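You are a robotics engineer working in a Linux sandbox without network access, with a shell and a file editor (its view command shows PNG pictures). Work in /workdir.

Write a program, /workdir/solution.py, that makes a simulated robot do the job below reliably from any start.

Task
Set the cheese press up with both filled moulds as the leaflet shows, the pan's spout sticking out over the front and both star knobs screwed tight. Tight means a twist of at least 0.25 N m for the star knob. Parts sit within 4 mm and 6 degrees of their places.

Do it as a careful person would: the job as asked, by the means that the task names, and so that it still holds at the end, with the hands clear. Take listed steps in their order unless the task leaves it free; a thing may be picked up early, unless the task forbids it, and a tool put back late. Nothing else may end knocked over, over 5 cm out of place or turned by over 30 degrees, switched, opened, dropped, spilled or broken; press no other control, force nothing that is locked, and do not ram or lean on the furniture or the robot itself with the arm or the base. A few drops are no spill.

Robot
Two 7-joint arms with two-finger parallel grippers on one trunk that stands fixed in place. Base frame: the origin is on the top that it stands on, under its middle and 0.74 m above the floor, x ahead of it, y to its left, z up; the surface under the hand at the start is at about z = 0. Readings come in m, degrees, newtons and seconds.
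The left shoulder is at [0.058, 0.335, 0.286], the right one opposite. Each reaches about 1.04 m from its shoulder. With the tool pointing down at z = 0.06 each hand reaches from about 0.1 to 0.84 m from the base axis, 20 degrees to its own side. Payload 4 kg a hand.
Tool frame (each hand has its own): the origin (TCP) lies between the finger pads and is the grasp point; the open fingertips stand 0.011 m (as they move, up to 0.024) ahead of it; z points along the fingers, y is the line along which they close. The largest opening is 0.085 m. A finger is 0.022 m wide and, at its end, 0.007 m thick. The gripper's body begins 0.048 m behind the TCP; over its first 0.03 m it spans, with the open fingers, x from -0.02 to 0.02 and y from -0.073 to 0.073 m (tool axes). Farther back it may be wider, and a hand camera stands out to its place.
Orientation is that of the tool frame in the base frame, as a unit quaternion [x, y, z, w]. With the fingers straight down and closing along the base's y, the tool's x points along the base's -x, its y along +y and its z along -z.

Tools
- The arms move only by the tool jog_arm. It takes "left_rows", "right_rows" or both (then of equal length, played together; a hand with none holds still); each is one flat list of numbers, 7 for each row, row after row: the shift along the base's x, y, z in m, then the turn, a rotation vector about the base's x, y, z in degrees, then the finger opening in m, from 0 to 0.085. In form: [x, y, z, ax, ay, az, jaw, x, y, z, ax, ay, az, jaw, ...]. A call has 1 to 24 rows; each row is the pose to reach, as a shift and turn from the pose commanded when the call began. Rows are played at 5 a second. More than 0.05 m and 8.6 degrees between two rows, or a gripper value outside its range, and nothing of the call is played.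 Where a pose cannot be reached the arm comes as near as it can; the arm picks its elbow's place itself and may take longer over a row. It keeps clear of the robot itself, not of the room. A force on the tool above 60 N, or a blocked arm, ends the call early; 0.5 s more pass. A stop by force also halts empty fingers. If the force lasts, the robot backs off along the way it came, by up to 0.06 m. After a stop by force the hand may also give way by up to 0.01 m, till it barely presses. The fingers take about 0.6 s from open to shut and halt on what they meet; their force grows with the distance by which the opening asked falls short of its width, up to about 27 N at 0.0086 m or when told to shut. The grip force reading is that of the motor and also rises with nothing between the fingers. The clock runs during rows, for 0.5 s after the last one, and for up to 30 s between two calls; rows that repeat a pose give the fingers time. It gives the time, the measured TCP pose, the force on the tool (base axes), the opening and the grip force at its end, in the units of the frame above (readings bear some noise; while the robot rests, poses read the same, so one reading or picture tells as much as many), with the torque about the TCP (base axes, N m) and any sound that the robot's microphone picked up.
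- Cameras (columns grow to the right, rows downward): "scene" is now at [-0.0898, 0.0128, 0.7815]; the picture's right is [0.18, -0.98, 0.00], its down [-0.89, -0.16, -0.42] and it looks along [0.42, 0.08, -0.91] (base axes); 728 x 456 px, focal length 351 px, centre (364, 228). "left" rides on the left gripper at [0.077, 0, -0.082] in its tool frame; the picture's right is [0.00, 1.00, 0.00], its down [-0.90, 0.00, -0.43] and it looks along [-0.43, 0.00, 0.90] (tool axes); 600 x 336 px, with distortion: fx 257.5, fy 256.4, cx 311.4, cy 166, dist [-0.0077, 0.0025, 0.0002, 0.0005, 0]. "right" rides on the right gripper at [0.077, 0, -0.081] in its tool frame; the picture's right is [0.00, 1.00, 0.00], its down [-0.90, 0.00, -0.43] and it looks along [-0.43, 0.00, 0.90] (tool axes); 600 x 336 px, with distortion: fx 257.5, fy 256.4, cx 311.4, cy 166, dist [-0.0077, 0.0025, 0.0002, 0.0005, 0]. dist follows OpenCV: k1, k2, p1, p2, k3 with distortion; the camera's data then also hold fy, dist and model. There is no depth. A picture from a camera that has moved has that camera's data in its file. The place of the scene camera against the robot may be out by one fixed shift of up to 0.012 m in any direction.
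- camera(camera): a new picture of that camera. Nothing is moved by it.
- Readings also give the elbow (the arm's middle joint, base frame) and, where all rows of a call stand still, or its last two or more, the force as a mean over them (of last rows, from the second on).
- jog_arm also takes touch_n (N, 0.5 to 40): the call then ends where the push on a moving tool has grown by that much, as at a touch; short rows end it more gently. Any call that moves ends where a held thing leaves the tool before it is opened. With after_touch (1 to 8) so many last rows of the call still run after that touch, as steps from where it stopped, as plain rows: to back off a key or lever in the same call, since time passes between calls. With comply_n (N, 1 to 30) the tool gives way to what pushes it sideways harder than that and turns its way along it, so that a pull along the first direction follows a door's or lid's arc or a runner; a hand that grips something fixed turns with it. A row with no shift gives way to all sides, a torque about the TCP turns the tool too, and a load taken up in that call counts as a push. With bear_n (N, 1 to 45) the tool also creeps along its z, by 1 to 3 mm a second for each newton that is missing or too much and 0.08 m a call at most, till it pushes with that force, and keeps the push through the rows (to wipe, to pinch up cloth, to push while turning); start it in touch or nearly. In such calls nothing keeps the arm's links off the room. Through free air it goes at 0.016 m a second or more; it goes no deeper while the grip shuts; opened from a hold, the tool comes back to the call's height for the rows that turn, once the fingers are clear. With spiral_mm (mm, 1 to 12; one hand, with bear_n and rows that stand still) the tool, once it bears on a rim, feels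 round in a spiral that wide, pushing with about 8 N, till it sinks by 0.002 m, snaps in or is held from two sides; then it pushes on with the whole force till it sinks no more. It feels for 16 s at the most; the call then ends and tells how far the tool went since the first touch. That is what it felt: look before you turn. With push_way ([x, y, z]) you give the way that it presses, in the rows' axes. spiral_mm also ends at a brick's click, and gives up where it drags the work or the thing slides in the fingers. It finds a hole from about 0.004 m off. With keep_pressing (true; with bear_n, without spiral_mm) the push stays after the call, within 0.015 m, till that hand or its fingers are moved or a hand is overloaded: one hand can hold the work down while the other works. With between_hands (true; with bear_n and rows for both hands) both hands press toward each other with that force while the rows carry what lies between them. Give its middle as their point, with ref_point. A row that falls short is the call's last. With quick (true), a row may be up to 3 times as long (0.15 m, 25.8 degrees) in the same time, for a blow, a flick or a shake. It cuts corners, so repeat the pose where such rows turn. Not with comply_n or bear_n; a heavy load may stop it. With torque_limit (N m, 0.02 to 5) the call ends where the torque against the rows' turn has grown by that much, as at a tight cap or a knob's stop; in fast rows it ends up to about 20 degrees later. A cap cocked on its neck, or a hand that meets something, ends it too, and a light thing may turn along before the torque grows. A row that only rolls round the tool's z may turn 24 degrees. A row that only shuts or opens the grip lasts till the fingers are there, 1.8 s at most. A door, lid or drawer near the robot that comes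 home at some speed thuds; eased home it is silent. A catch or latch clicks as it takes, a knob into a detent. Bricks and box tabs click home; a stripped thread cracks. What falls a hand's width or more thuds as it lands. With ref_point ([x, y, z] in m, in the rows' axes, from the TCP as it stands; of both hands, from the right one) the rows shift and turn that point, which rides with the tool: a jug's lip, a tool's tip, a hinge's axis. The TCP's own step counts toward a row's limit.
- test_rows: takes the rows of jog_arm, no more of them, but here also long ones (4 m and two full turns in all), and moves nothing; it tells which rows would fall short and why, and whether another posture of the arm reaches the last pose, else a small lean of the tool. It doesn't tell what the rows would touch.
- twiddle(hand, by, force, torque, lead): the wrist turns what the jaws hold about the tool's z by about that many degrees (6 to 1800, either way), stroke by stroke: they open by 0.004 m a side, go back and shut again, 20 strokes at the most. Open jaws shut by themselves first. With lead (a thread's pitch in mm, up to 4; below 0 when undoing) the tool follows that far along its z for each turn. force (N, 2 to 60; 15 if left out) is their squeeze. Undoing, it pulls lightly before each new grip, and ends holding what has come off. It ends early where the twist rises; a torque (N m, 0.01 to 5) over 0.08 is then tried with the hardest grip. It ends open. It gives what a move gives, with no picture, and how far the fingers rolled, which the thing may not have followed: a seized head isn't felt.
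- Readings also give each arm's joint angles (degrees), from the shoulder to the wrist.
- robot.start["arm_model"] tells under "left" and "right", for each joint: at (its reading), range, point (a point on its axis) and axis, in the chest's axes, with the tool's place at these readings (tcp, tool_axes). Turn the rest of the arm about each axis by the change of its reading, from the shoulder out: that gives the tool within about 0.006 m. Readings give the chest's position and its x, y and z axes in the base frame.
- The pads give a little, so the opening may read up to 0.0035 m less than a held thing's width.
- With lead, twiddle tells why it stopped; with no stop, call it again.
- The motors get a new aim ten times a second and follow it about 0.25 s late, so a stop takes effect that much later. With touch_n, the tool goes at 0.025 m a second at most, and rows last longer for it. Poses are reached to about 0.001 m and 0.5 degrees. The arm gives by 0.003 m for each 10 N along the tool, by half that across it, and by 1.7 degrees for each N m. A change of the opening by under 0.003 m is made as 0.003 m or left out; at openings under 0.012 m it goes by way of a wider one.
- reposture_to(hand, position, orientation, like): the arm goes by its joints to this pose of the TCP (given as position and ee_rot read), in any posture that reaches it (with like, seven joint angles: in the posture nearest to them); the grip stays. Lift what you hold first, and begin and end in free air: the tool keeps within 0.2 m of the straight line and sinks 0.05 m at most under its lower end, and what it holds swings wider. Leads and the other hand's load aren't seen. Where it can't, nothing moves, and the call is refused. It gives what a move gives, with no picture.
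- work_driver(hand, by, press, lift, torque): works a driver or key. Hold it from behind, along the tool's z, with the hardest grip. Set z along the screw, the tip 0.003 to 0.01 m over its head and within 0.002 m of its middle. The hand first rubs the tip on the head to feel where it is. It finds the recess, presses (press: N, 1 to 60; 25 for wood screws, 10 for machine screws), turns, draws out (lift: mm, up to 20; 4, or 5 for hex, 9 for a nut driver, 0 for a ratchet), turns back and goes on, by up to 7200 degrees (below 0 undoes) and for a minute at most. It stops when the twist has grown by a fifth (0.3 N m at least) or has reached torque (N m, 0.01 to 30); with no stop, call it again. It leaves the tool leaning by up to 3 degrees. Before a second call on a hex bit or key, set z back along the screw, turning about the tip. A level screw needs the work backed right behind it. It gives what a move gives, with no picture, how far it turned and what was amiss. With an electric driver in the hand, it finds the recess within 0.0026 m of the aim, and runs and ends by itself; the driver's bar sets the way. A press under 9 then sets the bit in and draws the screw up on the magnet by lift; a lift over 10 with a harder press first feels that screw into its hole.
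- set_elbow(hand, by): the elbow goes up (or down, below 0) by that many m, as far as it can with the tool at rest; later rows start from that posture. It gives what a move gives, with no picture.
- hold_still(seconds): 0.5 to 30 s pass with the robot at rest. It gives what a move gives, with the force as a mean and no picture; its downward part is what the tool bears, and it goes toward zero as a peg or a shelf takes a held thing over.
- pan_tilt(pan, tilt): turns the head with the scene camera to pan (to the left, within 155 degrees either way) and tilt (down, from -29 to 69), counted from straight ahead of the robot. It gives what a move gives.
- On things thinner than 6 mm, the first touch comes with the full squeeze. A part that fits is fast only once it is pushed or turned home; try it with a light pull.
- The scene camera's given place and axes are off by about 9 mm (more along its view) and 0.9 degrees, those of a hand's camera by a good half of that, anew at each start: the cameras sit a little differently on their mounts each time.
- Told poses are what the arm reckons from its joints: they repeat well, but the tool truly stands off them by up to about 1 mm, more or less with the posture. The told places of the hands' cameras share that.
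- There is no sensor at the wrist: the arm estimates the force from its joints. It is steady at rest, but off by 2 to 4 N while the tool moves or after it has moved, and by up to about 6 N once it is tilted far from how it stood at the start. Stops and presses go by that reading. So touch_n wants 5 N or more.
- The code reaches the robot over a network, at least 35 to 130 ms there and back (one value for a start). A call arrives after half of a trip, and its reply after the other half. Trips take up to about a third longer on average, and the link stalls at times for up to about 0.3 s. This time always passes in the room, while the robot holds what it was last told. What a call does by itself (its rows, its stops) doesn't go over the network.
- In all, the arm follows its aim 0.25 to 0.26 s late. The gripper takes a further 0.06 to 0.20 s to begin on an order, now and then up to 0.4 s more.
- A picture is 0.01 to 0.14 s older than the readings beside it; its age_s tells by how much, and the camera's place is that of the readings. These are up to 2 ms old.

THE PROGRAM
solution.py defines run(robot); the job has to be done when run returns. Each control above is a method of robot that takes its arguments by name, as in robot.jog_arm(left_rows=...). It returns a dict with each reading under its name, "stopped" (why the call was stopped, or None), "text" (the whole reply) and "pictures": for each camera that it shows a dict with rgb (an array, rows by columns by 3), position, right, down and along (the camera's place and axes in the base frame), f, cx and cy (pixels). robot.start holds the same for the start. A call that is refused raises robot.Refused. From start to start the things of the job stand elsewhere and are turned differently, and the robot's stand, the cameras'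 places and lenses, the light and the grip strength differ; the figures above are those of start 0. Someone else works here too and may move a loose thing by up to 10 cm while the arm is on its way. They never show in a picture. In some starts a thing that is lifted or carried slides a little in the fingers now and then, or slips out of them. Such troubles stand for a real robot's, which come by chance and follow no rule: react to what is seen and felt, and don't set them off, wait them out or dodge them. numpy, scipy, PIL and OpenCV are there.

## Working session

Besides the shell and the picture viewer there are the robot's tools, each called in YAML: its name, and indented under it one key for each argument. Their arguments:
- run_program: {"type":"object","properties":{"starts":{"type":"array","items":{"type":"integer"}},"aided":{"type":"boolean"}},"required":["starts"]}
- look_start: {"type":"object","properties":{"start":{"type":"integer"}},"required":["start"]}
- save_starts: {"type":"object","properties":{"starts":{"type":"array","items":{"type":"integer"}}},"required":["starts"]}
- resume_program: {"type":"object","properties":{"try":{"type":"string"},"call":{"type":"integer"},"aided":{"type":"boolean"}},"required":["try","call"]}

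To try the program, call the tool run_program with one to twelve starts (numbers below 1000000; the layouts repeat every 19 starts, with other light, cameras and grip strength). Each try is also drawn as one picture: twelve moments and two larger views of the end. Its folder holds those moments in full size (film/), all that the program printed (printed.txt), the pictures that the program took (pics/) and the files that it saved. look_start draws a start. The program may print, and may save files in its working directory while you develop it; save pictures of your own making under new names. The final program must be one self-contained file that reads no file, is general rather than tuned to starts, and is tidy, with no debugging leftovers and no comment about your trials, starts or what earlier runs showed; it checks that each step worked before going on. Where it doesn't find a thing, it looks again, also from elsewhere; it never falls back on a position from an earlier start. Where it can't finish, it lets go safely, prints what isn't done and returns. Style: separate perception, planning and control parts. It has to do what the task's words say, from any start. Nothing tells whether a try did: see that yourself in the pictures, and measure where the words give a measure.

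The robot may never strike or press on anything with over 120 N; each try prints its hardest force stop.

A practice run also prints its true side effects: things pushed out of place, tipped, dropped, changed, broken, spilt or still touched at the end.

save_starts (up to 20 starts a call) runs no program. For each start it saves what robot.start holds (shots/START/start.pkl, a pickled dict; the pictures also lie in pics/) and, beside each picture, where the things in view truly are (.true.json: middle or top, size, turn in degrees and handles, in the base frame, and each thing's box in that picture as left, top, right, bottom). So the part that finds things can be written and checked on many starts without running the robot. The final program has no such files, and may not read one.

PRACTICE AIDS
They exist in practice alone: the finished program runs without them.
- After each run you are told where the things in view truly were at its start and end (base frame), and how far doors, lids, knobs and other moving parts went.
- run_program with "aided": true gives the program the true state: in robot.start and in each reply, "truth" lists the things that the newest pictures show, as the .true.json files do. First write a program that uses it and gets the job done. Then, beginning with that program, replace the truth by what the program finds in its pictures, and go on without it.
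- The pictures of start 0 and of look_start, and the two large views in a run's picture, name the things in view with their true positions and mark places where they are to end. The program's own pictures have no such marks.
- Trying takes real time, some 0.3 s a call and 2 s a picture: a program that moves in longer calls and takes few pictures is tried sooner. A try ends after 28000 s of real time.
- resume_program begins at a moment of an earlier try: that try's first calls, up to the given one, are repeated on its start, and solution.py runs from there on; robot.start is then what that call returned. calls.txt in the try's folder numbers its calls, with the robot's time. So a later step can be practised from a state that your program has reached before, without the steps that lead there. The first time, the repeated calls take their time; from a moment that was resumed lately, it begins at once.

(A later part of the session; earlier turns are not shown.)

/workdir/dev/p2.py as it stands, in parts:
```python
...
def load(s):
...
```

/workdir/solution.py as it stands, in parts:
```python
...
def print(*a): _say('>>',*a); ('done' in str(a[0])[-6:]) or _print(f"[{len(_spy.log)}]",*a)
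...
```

View /workdir/v/a.png

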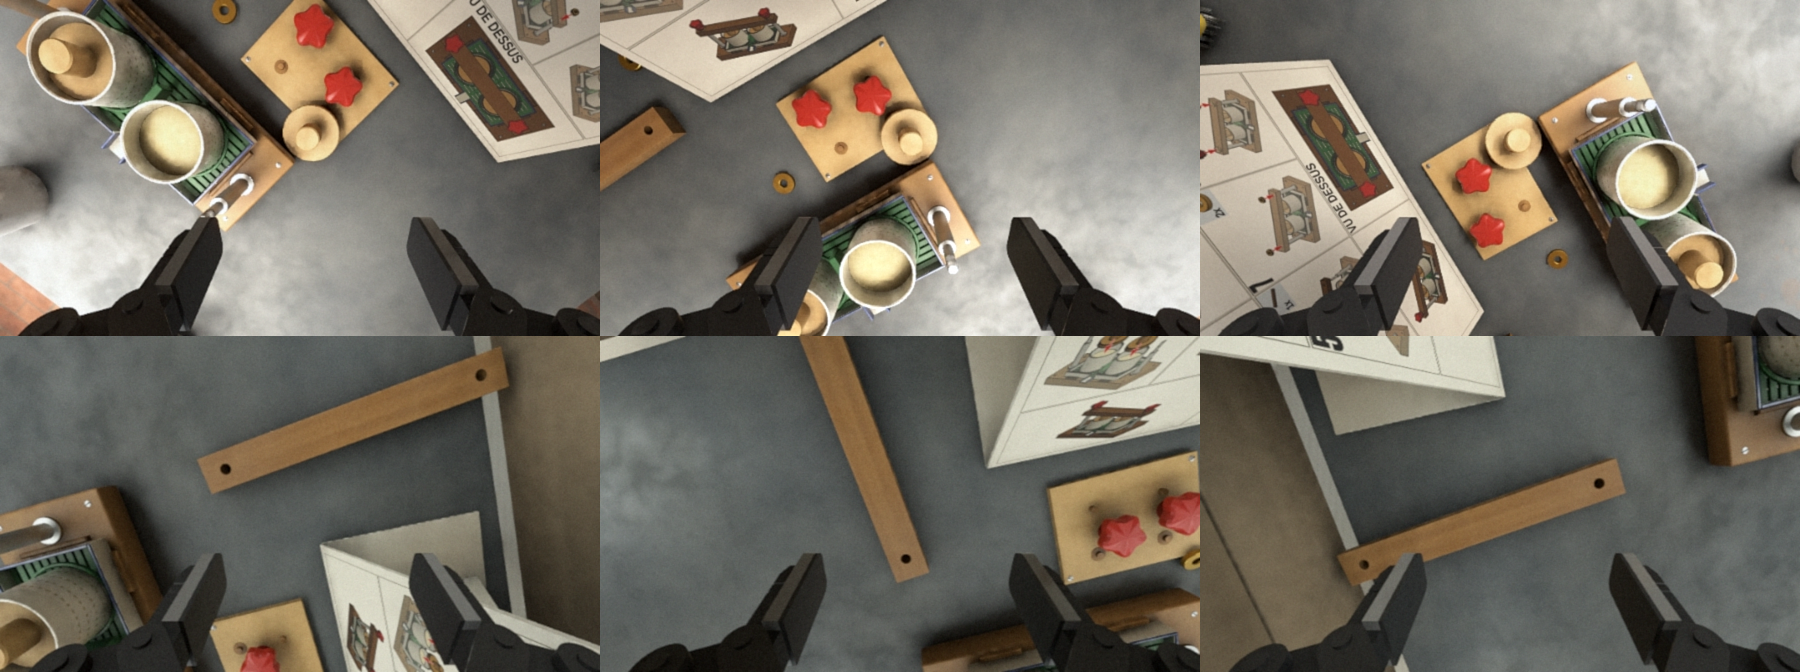

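```bash
cd /workdir && ls runs/015_start0/pics | wc -l; ls -la --time-style=full-iso runs/015_start*/log.pkl runs/015_start*/solution.py | cut -c25-; grep -h " held" runs/01[345]_start*/trace.txt | cut -c1-150 | awk '{print}' | sed 's/slack.*//' | head -60; python - <<'E'
import pickle,collections
L=pickle.load(open('/workdir/runs/015_start0/log.pkl','rb'))
print(collections.Counter(n for n,k,r in L))
print([r['text'] for n,k,r in L if n=='jog_arm'][5][-420:])
E
```

```text
214
  40251541 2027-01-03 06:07:08.200224036 +0000 runs/015_start0/log.pkl
     84023 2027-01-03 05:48:39.587520656 +0000 runs/015_start0/solution.py
  52186510 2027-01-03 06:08:42.416228010 +0000 runs/015_start1/log.pkl
     84023 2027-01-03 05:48:39.672396827 +0000 runs/015_start1/solution.py
  28359607 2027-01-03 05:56:31.544197183 +0000 runs/015_start2/log.pkl
     84023 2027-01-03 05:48:39.753168315 +0000 runs/015_start2/solution.py
 106440432 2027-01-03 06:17:23.260249978 +0000 runs/015_start3/log.pkl
     84023 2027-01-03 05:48:39.353155458 +0000 runs/015_start3/solution.py
[105]   * jog_arm ["right joints allow a turn about the tool's z of: [210.0, -190.0]", 'stopped in row 5 (right hand): the held thing left the tool; t
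[152]  held True (264.7,-3.1,50.8) y-89.8 t0.3 ['0.69/51', '0.95/111'] err[ 0.6 -0.1 -0.2] tilt 0.3/1 
[189]  held True (263.9,-0.8,67.6) y89.6 t0.5 ['0.76/105', '0.93/112'] err[-1.2  0.3 -0.4] tilt 0.5/0 
[225]  held True (265.6,56.4,57.1) y29.8 t0.9 ['0.86/78', '0.89/102'] err[-0.8  0.1  0.1] tilt 0.9/1 
[258]  held True (264.7,-56.3,62.1) y14.8 t0.9 ['0.91/75', '0.91/106'] err[-0.2  0.1  0.1] tilt 0.9/1 
[107]  held True (264.6,0.2,53.4) y-89.9 t0.2 ['0.80/47', '0.92/110'] err[ 0.6 -0.8 -0.6] tilt 0.2/0 
[175]  held True (264.2,1.2,68.5) y89.8 t0.5 ['0.78/105', '0.93/112'] err[-0.7  0.3 -0.5] tilt 0.5/1 
[211]  held True (264.1,58.0,61.8) y29.6 t0.1 ['0.85/77', '0.92/103'] err[-1.9 -0.  -0.2] tilt 0.1/1 
[246]  held True (265.0,-55.2,61.0) y15.0 t1.2 ['0.90/75', '0.89/105'] err[-0.4  0.3  0. ] tilt 1.2/1 
[284]  held True (264.1,57.9,118.1) y60.1 t0.4 ['0.74/38', '0.74/34'] err[-0.9  0.1  0.1] tilt 0.4/1 
[319]  held True (265.1,-55.1,119.3) y30.2 t0.2 ['0.59/35', '0.73/36'] err[-0.9 -0.1  0.3] tilt 0.2/0 
[364]  held True (264.5,0.7,171.4) y89.7 t0.1 ['0.63/45', '0.72/158', '0.79/71'] err[-0.5  0.7  0.4] tilt 0.1/0 
[398]   * jog_arm ['stopped in row 6 (right hand): the held thing left the tool; the commanded pose is now the measured one'] [389.   41.4  89.4] [0.9
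[448]  held True (262.8,-140.7,171.6) y-0.0 t0.3 ['0.67/25', '0.59/11'] err[-1.2 -0.7  0.6] tilt 0.3/1 
[485]  held True (264.9,140.1,172.2) y-14.9 t0.2 ['0.78/24', '0.00/0'] err[-1.1  0.1  0.2] tilt 0.2/0 
[522]  held True (267.0,-143.8,164.5) y76.0 t3.0 ['0.70/42', '0.40/10'] err[ 1.3 -0.5 -2.5] tilt 3.0/1 
[110]  held True (268.5,0.2,38.4) y-90.1 t6.4 ['0.86/49', '0.76/110'] err[ 0.4 -0.6 -0.2] tilt 6.4/7 
[114]  held True (268.5,0.5,38.6) y-90.4 t6.8 ['0.82/49', '0.75/110', '0.90/52'] err[ 0.3 -0.4 -0.1] tilt 6.8/7 
[153]  held True (264.4,-0.3,68.5) y89.8 t0.6 ['0.81/105', '0.00/0'] err[-0.4 -0.4 -0.5] tilt 0.6/1 
[189]  held True (265.7,56.5,61.5) y29.4 t0.2 ['0.81/77', '0.91/102'] err[-0.4 -0.5 -0.5] tilt 0.2/1 
[224]  held True (264.7,-55.8,61.7) y15.0 t0.3 ['0.89/75', '0.91/105'] err[-0.2  0.2 -0.3] tilt 0.3/0 
[263]  held True (264.9,54.7,117.8) y60.0 t0.4 ['0.76/35', '0.70/32'] err[-0.1 -0.2  0.8] tilt 0.4/1 
[297]  held True (264.9,-56.4,118.4) y29.6 t0.2 ['0.64/35', '0.67/36'] err[-1.1 -0.5  0.4] tilt 0.2/0 
[331]   * jog_arm ['stopped in row 8 (left hand): the held thing left the tool; the commanded pose is now the measured one'] [515.  194.5  77.5] [-0.3
[375]  held True (265.0,-1.2,171.6) y89.9 t0.1 ['0.60/42', '0.75/158'] err[-0.  -0.2  0.6] tilt 0.1/0 
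[380]  held True (265.0,-1.1,171.7) y89.7 t0.4 ['0.63/43', '0.75/158', '0.78/71'] err[0.  0.  0.7] tilt 0.4/0 
[414]   * jog_arm ['stopped in row 7 (right hand): the held thing left the tool; the commanded pose is now the measured one'] [380.    7.1  90.1] [2.5
[464]  held True (263.8,-140.4,171.2) y-15.3 t0.2 ['0.63/25', '0.53/11'] err[-0.2 -0.4  0.2] tilt 0.2/1 
[502]  held True (264.2,140.6,172.0) y-15.1 t0.5 ['0.78/24', '0.00/0'] err[-0.8  0.5  0. ] tilt 0.5/0 
[540]  held True (265.3,-140.4,171.5) y74.8 t0.3 ['0.72/41', '0.44/10'] err[ 1.3  1.7 -0.5] tilt 0.3/1 
[572]   * jog_arm ['stopped in row 3 (right hand): the held thing left the tool; the commanded pose is now the measured one'] [ 285.2 -122.8  226. ] [
[572] >> Giving up: the right arm was stopped: stopped in row 3 (right hand): the held thing left the tool; the commanded pose is now the measured one
[109]  held True (315.6,-50.0,51.3) y-89.4 t0.5 ['0.68/37', '0.94/118'] err[0.5 0.8 0.2] tilt 0.5/0 
[145]  held True (314.9,-49.2,68.4) y89.9 t0.4 ['0.87/101', '0.89/114'] err[-0.2 -0.2 -0.6] tilt 0.4/0 
[185]  held True (315.8,6.7,62.9) y45.1 t1.1 ['0.79/79', '0.87/103'] err[-0.6 -1.4 -0.1] tilt 1.1/2 
[220]  held True (315.4,-104.5,61.6) y74.9 t0.3 ['0.90/77', '0.88/102'] err[ 0.4  0.3 -0.4] tilt 0.3/1 
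[255]  held True (316.5,8.7,117.8) y44.7 t0.3 ['0.61/34', '0.55/34'] err[-0.4  0.7 -0.2] tilt 0.3/0 
[312]  held True (316.7,8.4,118.3) y29.9 t0.2 ['0.83/40', '0.48/26'] err[-0.3  0.5 -0.7] tilt 0.2/0 
[367]  held True (315.4,8.7,119.0) y-45.0 t0.3 ['0.65/33', '0.67/51'] err[-0.6  0.6 -0. ] tilt 0.3/0 
[423]  held True (313.0,8.5,117.8) y60.0 t17.4 ['0.66/43', '0.62/33'] err[ 2.9  0.1 -1.1] tilt 17.4/1 
[423]  held True (313.0,8.5,117.9) y60.0 t17.5 ['0.66/43', '0.62/33'] err[ 2.9  0.1 -1.1] tilt 17.5/1 
[436]  held True (312.9,7.8,122.2) y60.1 t0.6 ['0.85/39', '0.21/10'] err[-0.4 -0.2  0.2] tilt 0.6/1 
[436]  held True (312.9,7.8,122.2) y60.1 t0.6 ['0.85/40', '0.21/10'] err[-0.3 -0.2  0.2] tilt 0.6/1 
[487]  held True (317.0,7.6,118.1) y-14.7 t0.1 ['0.65/34', '0.51/32'] err[0.1 0.6 0.1] tilt 0.1/0 
[500]  held True (314.5,9.0,128.1) y-14.9 t11.1 ['0.56/42', '0.61/27'] err[ 2.2 -0.2  2.7] tilt 11.1/0 
[500]  held True (314.6,9.0,128.2) y-14.9 t11.1 ['0.58/42', '0.60/27'] err[ 2.2 -0.3  2.8] tilt 11.1/0 
[548]  held True (317.4,8.2,118.1) y-14.9 t0.3 ['0.65/34', '0.53/32'] err[-0.6  0.1  0.1] tilt 0.3/0 
[561]  held True (314.7,9.1,127.1) y-14.9 t11.1 ['0.61/41', '0.59/27'] err[2.4 0.2 2.7] tilt 11.1/0 
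[561]  held True (314.7,9.1,127.2) y-14.9 t11.1 ['0.62/41', '0.59/27'] err[2.5 0.2 2.8] tilt 11.1/0 
[611]  held True (317.2,8.6,118.1) y-15.0 t0.5 ['0.65/34', '0.53/32'] err[-0.6  0.7  0.1] tilt 0.5/0 
[624]  held True (315.2,9.4,125.7) y-14.9 t1.5 ['0.59/33', '0.53/29'] err[-0.3  0.3  0.7] tilt 1.5/0 
[624]  held True (313.3,9.9,126.1) y-14.8 t17.8 ['0.68/45', '0.54/29'] err[ 3.2 -0.6  0.1] tilt 17.8/0 
[674]  held True (317.3,8.4,118.2) y-14.6 t0.2 ['0.64/33', '0.52/32'] err[-0.6  0.4  0.2] tilt 0.2/1 
[687]  held True (315.1,9.6,127.8) y-14.7 t11.2 ['0.59/39', '0.57/28'] err[2.8 0.5 3.5] tilt 11.2/0 
[687]  held True (315.1,9.6,127.9) y-14.7 t11.3 ['0.59/39', '0.57/28'] err[2.9 0.5 3.5] tilt 11.3/0 
[109]  held True (316.2,51.1,50.9) y-90.1 t0.0 ['0.73/49', '0.94/116'] err[ 1.2  0.1 -0.1] tilt 0.0/1 
[146]  held True (312.9,50.5,66.6) y90.1 t0.2 ['0.82/104', '0.94/113'] err[-1.2  0.6 -0.4] tilt 0.2/0 
[185]  held True (314.5,108.6,62.5) y75.2 t0.9 ['0.85/80', '0.87/102'] err[ 0.   0.7 -0.5] tilt 0.9/1 
[221]  held True (315.3,-3.7,61.7) y30.2 t0.1 ['0.88/77', '0.88/101'] err[ 0.2  0.3 -0.3] tilt 0.1/0 
[259]  held True (315.3,106.7,117.9) y45.4 t0.3 ['0.74/34', '0.66/32'] err[ 0.2  0.7 -0.1] tilt 0.3/0 
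Counter({'jog_arm': 293, 'hold_still': 104, 'camera': 104, 'test_rows': 61, 'reposture_to': 8, 'twiddle': 5, 'start': 1})
ht_ft_force: [0.9, 2.3, -0.2]
right_moment: [-0.21, 0.07, 0.0]
right_gripper_width: 0.0852
right_grip_force: 0.1
right_joint angles: [-40.4, 8.3, 12.4, 98.9, -2.0, 73.0, 3.0]
right_elbow: [0.1039, -0.3739, 0.7021]
left joints allow a turn about the tool's z of: [230.0, -170.0]
chest position: [-0.0001, -0.0002, 0.2858]
chest axes: [[1.0, -0.0001, 0.0], [0.0001, 1.0, 0.0], [0.0, 0.0, 1.0]]
head pan, tilt: [10.3, 64.9]
```

```bash
cd /workdir && wc -l src/*.py && cat src/a_geometry.py src/b_models.py
```

```text
  197 src/a_geometry.py
  352 src/b_models.py
  292 src/c_perception.py
  186 src/d_scene.py
  335 src/e_planning.py
  203 src/g_control.py
  340 src/h_job.py
 1905 total
"""Sets a cheese press up: pan, grid, moulds, followers, beam, washers and star knobs.

Lengths are in millimetres, angles in degrees, poses are 4x4 matrices in the base frame.
The parts of this file: geometry, models, perception, planning, control, and the job itself.
"""

import bisect
import functools
import itertools
from dataclasses import dataclass, field

import cv2
import numpy as np
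from scipy import ndimage
from scipy.spatial.transform import Rotation

# ======================================================================================
# Geometry
# ======================================================================================

UP = np.array([0.0, 0.0, 1.0])


def frame(at=(0, 0, 0), yaw=0.0, tilt=(0, 0, 0)):
    """The pose that is turned by yaw about z, then by the rotation vector tilt, and lies at `at`."""
    cos, sin = np.cos(np.radians(yaw)), np.sin(np.radians(yaw))
    pose = np.eye(4)
    pose[:3, :3] = cv2.Rodrigues(np.radians(np.asarray(tilt, float)))[0] @ [[cos, -sin, 0], [sin, cos, 0], [0, 0, 1]]
    pose[:3, 3] = at
    return pose


def inverse(pose):
    return np.linalg.inv(pose)


def carry(pose, points):
    """Points given in the frame `pose`, in that frame's parent."""
    return np.asarray(points, float) @ pose[:3, :3].T + pose[:3, 3]


def nudged(pose, shift=(0, 0, 0), turn=(0, 0, 0)):
    """The pose shifted, and turned about its own origin, along the base's axes."""
    result = frame(tilt=turn) @ pose
    result[:3, 3] = pose[:3, 3] + shift
    return result


def raised(pose, by):
    return nudged(pose, UP * by)


def turn_between(start, end):
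    """The rotation vector, in the base's axes, that turns one pose into the other."""
    return Rotation.from_matrix(end[:3, :3] @ start[:3, :3].T).as_rotvec(degrees=True)


def tilt_from(start, end):
    """The shortest rotation vector that takes one direction to another."""
    axis = np.cross(start, end)
    return unit(axis) * np.degrees(np.arctan2(length(axis), np.dot(start, end)))


def tilt_of(pose):
    return np.degrees(np.arccos(np.clip(pose[2, 2], -1, 1)))


def yaw_of(pose):
    """The turn about z that is left when the pose's tilt is taken out."""
    return bearing(nudged(pose, turn=tilt_from(pose[:3, 2], UP))[:3, 0])


def bearing(vector):
    return np.degrees(np.arctan2(vector[..., 1], vector[..., 0]))


def wrapped(angle):
    return (angle + 180.0) % 360.0 - 180.0


def length(vectors):
    return np.linalg.norm(vectors, axis=-1)


def unit(vectors):
    return vectors / (length(vectors)[..., None] + 1e-12)


def apart(one, other):
    """The horizontal distance between two poses."""
    return length(one[:2, 3] - other[:2, 3])


def lattice(*axes):
    return np.stack(np.meshgrid(*axes, indexing="ij"), axis=-1)


def ring(radius, count, centre=(0, 0)):
    angles = np.linspace(0, 2 * np.pi, count, endpoint=False)
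    return np.reshape(radius, (-1, 1)) * np.column_stack([np.cos(angles), np.sin(angles)]) + centre


def stroke(start, end, spacing):
    """Points along a straight line, without its ends."""
    count = max(1, round(length(np.subtract(end, start)) / spacing))
    return np.linspace(start, end, 2 * count + 1)[1::2]


def corners(half_x, half_y):
    """The corners of a rectangle, anticlockwise, with the first one repeated."""
    return [(half_x, -half_y), (half_x, half_y), (-half_x, half_y), (-half_x, -half_y), (half_x, -half_y)]


def border(half_x, half_y, spacing):
    return np.vstack([stroke(a, b, spacing) for a, b in itertools.pairwise(corners(half_x, half_y))])


def at_height(points, z):
    return np.column_stack([points, np.full(len(points), z, float)])


@dataclass
class Solid:
    """A box, or a cylinder or tube along the z axis of its pose."""

    pose: np.ndarray
    half: np.ndarray
    round: bool = False
    bore: float = 0.0

    def moved(self, pose):
        return Solid(pose @ self.pose, self.half, self.round, self.bore)

    def grown(self, by):
        return Solid(self.pose, np.maximum(self.half + by, 0.1), self.round, self.bore and self.bore - by)

    def holds(self, points):
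        points = carry(inverse(self.pose), points)
        radius = length(points[..., :2])
        return (np.abs(points) < self.half).all(-1) & ((radius < self.half[0]) & (radius >= self.bore) | (not self.round))

    def span(self, start, way):
        """For the rays start + t * way: t where they first enter and where they leave (less, if they miss)."""
        start = (start - self.pose[:3, 3]) @ self.pose[:3, :3]
        way = way @ self.pose[:3, :3]
        way = np.where(np.abs(way) < 1e-7, 1e-7, way)
        one, other = (-self.half - start) / way, (self.half - start) / way
        enter, leave = np.minimum(one, other).max(-1), np.maximum(one, other).min(-1)
        if self.round:
            inside, outside = _within_radius(start[..., :2], way[..., :2], self.half[0])
            enter, leave = np.maximum(enter, inside), np.minimum(leave, outside)
        if self.bore:
            inside, outside = _within_radius(start[..., :2], way[..., :2], self.bore)
            enter = np.where((inside <= enter) & (enter < outside), outside, enter)
        return enter, leave

    def skin(self, spacing):
        """Points all over the surface."""
        steps = [np.linspace(-1, 1, int(np.ceil(2 * half / spacing)) + 1) for half in self.half]
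        points = lattice(*steps).reshape(-1, 3)
        points = points[np.abs(points).max(1) > 0.999]
        if self.round:
            points[:, :2] = unit(points[:, :2]) * np.abs(points[:, :2]).max(1, keepdims=True)
        return carry(self.pose, points * self.half)


def _within_radius(start, way, radius):
    a, b = (way**2).sum(-1), (way * start).sum(-1)
    root = np.sqrt(np.maximum(b * b - a * ((start**2).sum(-1) - radius**2), 0))
    return (-b - root) / a, (root - b) / a


def box(x, y, z):
    limits = np.sort(np.array([x, y, z], float))
    return Solid(frame(limits.mean(1)), np.diff(limits)[:, 0] / 2)


def cylinder(radius, z, centre=(0, 0), bore=0.0):
    return Solid(frame((*centre, np.mean(z))), np.array([radius, radius, abs(z[1] - z[0]) / 2]), True, bore)


def rod(radius, start, end):
    way = np.subtract(end, start)
    pose = frame(np.add(start, end) / 2, tilt=tilt_from(UP, way))
    return Solid(pose, np.array([radius, radius, length(way) / 2 + radius / 2]), True)


def hidden(points, eye, solids):
    """Which of the points lie behind one of the solids, seen from the eye."""
    ways = points - eye
    result = np.zeros(points.shape[:-1], bool)
    for solid in solids:
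        enter, leave = solid.span(eye, ways)
        result |= (enter < leave) & (enter < 1) & (leave > 0)
    return result


# ======================================================================================
# Models of the things and of the robot
# ======================================================================================

# Mixes of red, green and blue in which a material is lighter than what borders on it.
WARM = np.array([1.0, 0.0, -1.0])
GREENISH = np.array([-1.2, 1.8, -0.6])
REDDISH = np.array([0.7, -0.7, 0.0])
PALE = np.array([0.0, 0.15, 0.45])
INKY = np.array([-1.0, -0.2, 0.8])
# For edges that may be lighter on either side.
ANY_TINT = np.zeros(3)

# Colours as ranges of log(red / green), log(green / blue) and log(brightness), with the table as zero.
COLOURS = {
    "wood": ((0.15, 0.60), (0.27, 1.50), (-1.0, 9.0)),
    "brass": ((0.00, 0.50), (0.53, 2.50), (-1.0, 9.0)),
    "curd": ((-0.03, 0.17), (0.17, 0.55), (0.0, 9.0)),
    "white": ((-0.08, 0.12), (-0.08, 0.16), (0.4, 9.0)),
    "green": ((-2.00, -0.22), (0.12, 1.50), (-2.0, 9.0)),
    "glare": ((-0.30, 0.14), (-0.30, 0.60), (0.55, 9.0)),
    "yellow": ((0.05, 0.30), (0.70, 1.40), (-0.5, 9.0)),
    "red": ((0.68, 3.00), (-0.30, 0.50), (-1.3, 9.0)),
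}


# Creases and the shaded edges at a thing's foot are less sharp than the outline of its top.
CREASE_WEIGHT, FOOT_WEIGHT = 0.3, 0.45


@dataclass
class Wall:
    """An upright wall of a thing, as points along its outline; its upper and lower edges show in pictures."""

    outline: np.ndarray
    outward: np.ndarray
    z: tuple
    tint: np.ndarray
    foot: bool = True
    radius: float = 0.0
    weight: float = 1.0

    def edges(self, eye):
        """Points on the edges that show to the eye, the directions along and across them, and their weights."""
        outward = at_height(self.outward, 0)
        along = np.cross(UP, outward)
        side_shows = ((eye[:2] - self.outline) * self.outward).sum(1) > 0
        found = []
        for z, sign in [(self.z[1], 1), (self.z[0], -1)][: 1 + self.foot]:
            points = at_height(self.outline, z)
            if (eye[2] - z) * sign > 0:
                found.append((points, along, outward, np.where(side_shows, CREASE_WEIGHT, 1.0)))
            else:
                ones = np.ones(side_shows.sum())
                found.append((points[side_shows], along[side_shows], np.outer(ones, UP * sign), ones * FOOT_WEIGHT))
        if 0 < 1.5 * self.radius < length(eye[:2]):
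            for sign in (1, -1):
                side = frame(yaw=bearing(eye) + sign * np.degrees(np.arccos(self.radius / length(eye[:2]))))[:3, 0]
                points = stroke(*(side * self.radius + UP * z for z in self.z), 4)
                ones = np.ones(len(points))
                found.append((points, np.outer(ones, UP), np.outer(ones, side), ones))
        points, along, across, weights = (np.concatenate(column) for column in zip(*found))
        return points, along, across, weights * self.weight


def straight_wall(path, z, tint, foot=True, spacing=6):
    """A wall along a path that has the material on its left."""
    outline, outward = [], []
    for start, end in itertools.pairwise(path):
        points = stroke(start, end, spacing)
        outline.append(points)
        outward.append(np.tile(unit(np.array([end[1] - start[1], start[0] - end[0]], float)), (len(points), 1)))
    return Wall(np.vstack(outline), np.vstack(outward), z, tint, foot)


def round_wall(radius, z, tint, foot=True, weight=1.0):
    count = int(np.clip(2.4 * radius, 32, 64))
    return Wall(ring(radius, count), ring(1, count), z, tint, foot, radius, weight)


def hole_wall(radius, z, tint, centre=(0, 0)):
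    count = int(np.clip(2.4 * radius, 16, 64))
    return Wall(ring(radius, count, centre), -ring(1, count), z, tint, foot=False)


def star_wall(z, tint):
    outline = ring(STAR[0] + STAR[1] * np.cos(5 * np.linspace(0, 2 * np.pi, 60, endpoint=False)), 60)
    along = unit(np.roll(outline, -1, axis=0) - np.roll(outline, 1, axis=0))
    return Wall(outline, along @ [[0, -1], [1, 0]], z, tint)


@dataclass
class Pattern:
    """How a thing shows from above: points that have one of its colours, and points round it that have not."""

    colours: str
    inside: np.ndarray
    outside: np.ndarray
    cell: float
    yaws: tuple = (0,)


@dataclass(eq=False)
class Kind:
    """A kind of thing in its own frame, which has its origin under the middle and x along the long side.

    `size` is its reach from the middle, `spins` are the turns at which it fits its place.
    """

    name: str
    solids: list
    walls: list
    pattern: Pattern
    size: float
    height: float
    spins: tuple = (0,)
    round: bool = False


def slab_pattern(colour, half_x, half_y, z, cell, yaws):
    inset = 1.6 * cell
    inside = np.vstack([border(half_x - inset, half_y - inset, 5 * cell), stroke((-half_x, 0), (half_x, 0), 50)])
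    outside = border(half_x + 2 * cell, half_y + 2 * cell, 4 * cell)
    return Pattern(colour, at_height(inside, z), at_height(outside, z), cell, tuple(yaws))


POST_X, POST_TOP, MOULD_X = 140.0, 156.0, 56.0
STAR = (21.3, 2.4)
SIDES = (1, -1)
ANY_SPIN = tuple(range(0, 360, 15))

PRESS = Kind(
    "press",
    [box((-170, 170), (-68, 68), (0, 30))]
    + [cylinder(9, (30, 119), (s * POST_X, 0)) for s in SIDES]
    + [cylinder(5, (119, POST_TOP), (s * POST_X, 0)) for s in SIDES]
    + [box((s * 118.5, s * 124.5), (-40, 40), (30, 36)) for s in SIDES]
    + [box((s * 51, s * 101), (t * 58.5, t * 64.5), (30, 36)) for s in SIDES for t in SIDES],
    [straight_wall(corners(170.1, 68.1), (1.2, 28.6), WARM)],
    slab_pattern("wood", 170, 68, 30, 8, range(0, 180, 4)),
    size=183,
    height=POST_TOP,
)

PAN_LINING = [(-12, -53), *corners(113, 53)[3::-1], (12, -53)]
PAN = Kind(
    "whey pan",
    [box((-116, 116), (-56, 56), (0, 4)), box((-116, 116), (53, 56), (0, 22)), box((-14, 14), (-84, -56), (0, 4))]
    + [box((s * 113, s * 116), (-56, 56), (0, 22)) for s in SIDES]
    + [box((s * 12, s * 116), (-56, -53), (0, 22)) for s in SIDES]
    + [box((s * 12, s * 14), (-84, -56), (0, 11)) for s in SIDES],
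    [straight_wall(PAN_LINING, (4, 22), INKY, False, 3)]
    + [straight_wall([(s * 12, -70 + s * 13), (s * 12, -70 - s * 13)], (4, 11), INKY, False, 3) for s in SIDES],
    slab_pattern("white", 112, 52, 12, 6, range(0, 180, 5)),
    size=129,
    height=22,
)

GRID = Kind(
    "draining grid",
    [box((-111.5, 111.5), (-51.5, 51.5), (0, 6)), box((-5, 5), (-30, 30), (6, 30))],
    [straight_wall(corners(111.5, 51.5), (2.5, 6), GREENISH, spacing=4)],
    slab_pattern("green", 111.5, 51.5, 6, 5, range(0, 180, 4)),
    size=123,
    height=30,
    spins=(0, 180),
)

MOULD = Kind(
    "cheese mould",
    [cylinder(42, (0, 62), bore=39), cylinder(39, (0, 38))],
    [round_wall(42.2, (1.5, 62), PALE), hole_wall(39, (38, 62), PALE)],
    Pattern("curd", at_height(np.vstack([ring(8, 4), ring(26, 12)]), 46), at_height(ring(56, 16), 46), 4),
    size=42,
    height=62,
    spins=ANY_SPIN,
    round=True,
)

FOLLOWER = Kind(
    "follower",
    [cylinder(37.5, (0, 12)), cylinder(15, (12, 40))],
    [round_wall(37.5, (2, 11.6), WARM), round_wall(14.7, (12, 39.6), ANY_TINT, foot=False, weight=0.3)],
    Pattern("wood", at_height(np.vstack([ring(10, 4), ring(30, 16)]), 12), at_height(ring(46, 20), 12), 4),
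    size=37.5,
    height=40,
    spins=ANY_SPIN,
    round=True,
)

BEAM = Kind(
    "beam",
    [box((-165, 165), (-20, 20), (0, 22))],
    [straight_wall(corners(165, 20), (0.6, 21.9), WARM, spacing=4)]
    + [hole_wall(6, (0, 22), WARM, (s * POST_X, 0)) for s in SIDES],
    slab_pattern("wood", 165, 20, 18, 6, range(0, 180, 3)),
    size=166,
    height=22,
    spins=(0, 180),
)

WASHER = Kind(
    "washer",
    [cylinder(14.5, (0, 6))],
    [round_wall(14.8, (2.5, 5.8), ANY_TINT, foot=False), hole_wall(5.5, (0, 5.5), ANY_TINT)],
    Pattern("brass glare", at_height(ring(10, 12), 6), at_height(np.vstack([ring(21, 12), ring(1, 3)]), 6), 2.5),
    size=14.5,
    height=6,
    spins=ANY_SPIN,
    round=True,
)

KNOB = Kind(
    "star knob",
    [cylinder(11, (0, 14)), cylinder(19, (14, 26))] + [cylinder(6, (15, 26), lobe) for lobe in ring(17.8, 5)],
    [star_wall((15.3, 26), REDDISH), round_wall(11, (1, 14), REDDISH)],
    Pattern("red", at_height(np.vstack([ring(5, 4), ring(15, 10)]), 26), at_height(ring(33, 12), 26), 3),
    size=25,
    height=28,
    spins=ANY_SPIN,
)

PEG_BOARD = Kind(
    "peg board",
    [box((-85, 85), (-62.5, 62.5), (0, 8))],
    [straight_wall(corners(85, 62.5), (2, 8), WARM)],
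    slab_pattern("wood", 85, 62.5, 8, 5, range(0, 180, 5)),
    size=105,
    height=8,
)

BRUSH = Kind(
    "brush",
    [box((-90, 90), (-45, 45), (0, 90))],
    [],
    slab_pattern("yellow", 68, 24, 42, 8, range(0, 180, 10)),
    size=100,
    height=90,
)

LEAFLET_SLOPE = frame((0, 0, 132.5), tilt=(54.5, 0, 0))


@dataclass
class LeaningWall:
    """A wall whose own frame is tilted within the thing."""

    wall: Wall
    pose: np.ndarray

    @property
    def tint(self):
        return self.wall.tint

    def edges(self, eye):
        points, along, across, weights = self.wall.edges(carry(inverse(self.pose), eye))
        return carry(self.pose, points), along @ self.pose[:3, :3].T, across @ self.pose[:3, :3].T, weights


LEAFLET = Kind(
    "leaflet",
    [box((-210, 210), (-161, 161), (-2, 2)).moved(LEAFLET_SLOPE)],
    [LeaningWall(straight_wall(corners(210, 161), (-2, 2), PALE, False, 12), LEAFLET_SLOPE)],
    Pattern(
        "white",
        carry(LEAFLET_SLOPE, at_height(lattice(np.linspace(-195, 195, 7), [-145, -50, 50]).reshape(-1, 2), 0)),
        carry(LEAFLET_SLOPE, at_height([(x, -185) for x in range(-200, 201, 50)]
                                       + [(s * 232, y) for s in SIDES for y in (-145, -50, 50)], 0)),
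        8,
        tuple(range(-130, -49, 4)),
    ),
    size=230,
    height=265,
)


@dataclass(eq=False)
class Thing:
    kind: Kind
    pose: np.ndarray

    @property
    def at(self):
        return self.pose[:3, 3]

    @property
    def solids(self):
        return [solid.moved(self.pose) for solid in self.kind.solids]

    def skin(self, spacing, grown=0.0):
        return np.vstack([solid.grown(grown).skin(spacing) for solid in self.solids])

    def overlaps(self, other):
        points = self.skin(8, grown=-3)
        return any(solid.grown(-1.5).holds(points).any() for solid in other.solids)


HANDS = {"left": 1, "right": -1}
SHOULDERS = {hand: np.array([59.0, side * 333.0, 286.0]) for hand, side in HANDS.items()}
UPPER_ARM, FOREARM, WRIST_TO_TCP = 421.0, 314.0, 309.5
WIDEST = 85.0

ROBOT_STAND = [
    cylinder(47, (0, 60)),
    box((-50, 66), (-30, 30), (60, 106)),
    rod(24, (-8, 0, 110), (-95, 0, 620)),
    *(cylinder(52, (0, 300), (60, side * 330)) for side in SIDES),
]


def tip_reach(opening):
    """How far the fingertips stand ahead of the TCP."""
    return np.sqrt(57.0**2 - (opening / 2 - 5) ** 2) - 32.0


def finger_solids(opening):
    """The two fingers with their links, in the tool frame."""
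    gap, tip = opening / 2, tip_reach(opening)
    return [
        solid
        for s in SIDES
        for solid in (
            box((-11, 11), (s * gap, s * (gap + 7)), (tip - 38, tip)),
            box((-11, 11), (s * (gap + 7), s * (gap + 13.5)), (tip - 42, tip - 6)),
            box((-14, 14), (s * gap, s * (gap + 25)), (tip - 45, tip - 38)),
            box((-15, 15), (s * gap, s * (gap + 35)), (tip - 62, tip - 45)),
            box((-20, 20), (0, s * (gap / 2 + 56)), (-98, tip - 62)),
        )
    ]


HAND_BODY = [
    cylinder(40, (-160, -78)),
    box((-56, -30), (-22, 22), (-127, -79)),
    cylinder(48, (-340, -160)),
    box((30, 95), (-47, 47), (-205, -150)),
]
HAND_CAMERA = box((38, 101), (-23, 23), (-128, -78))


def hand_solids(opening):
    return finger_solids(opening) + HAND_BODY + [HAND_CAMERA]


def wrist_of(tool):
    return tool[..., :3, 3] - WRIST_TO_TCP * tool[..., :3, 2]


def arm_solids(hand, elbow, tool):
    return [rod(62, SHOULDERS[hand], elbow), rod(56, elbow, wrist_of(tool))]
```

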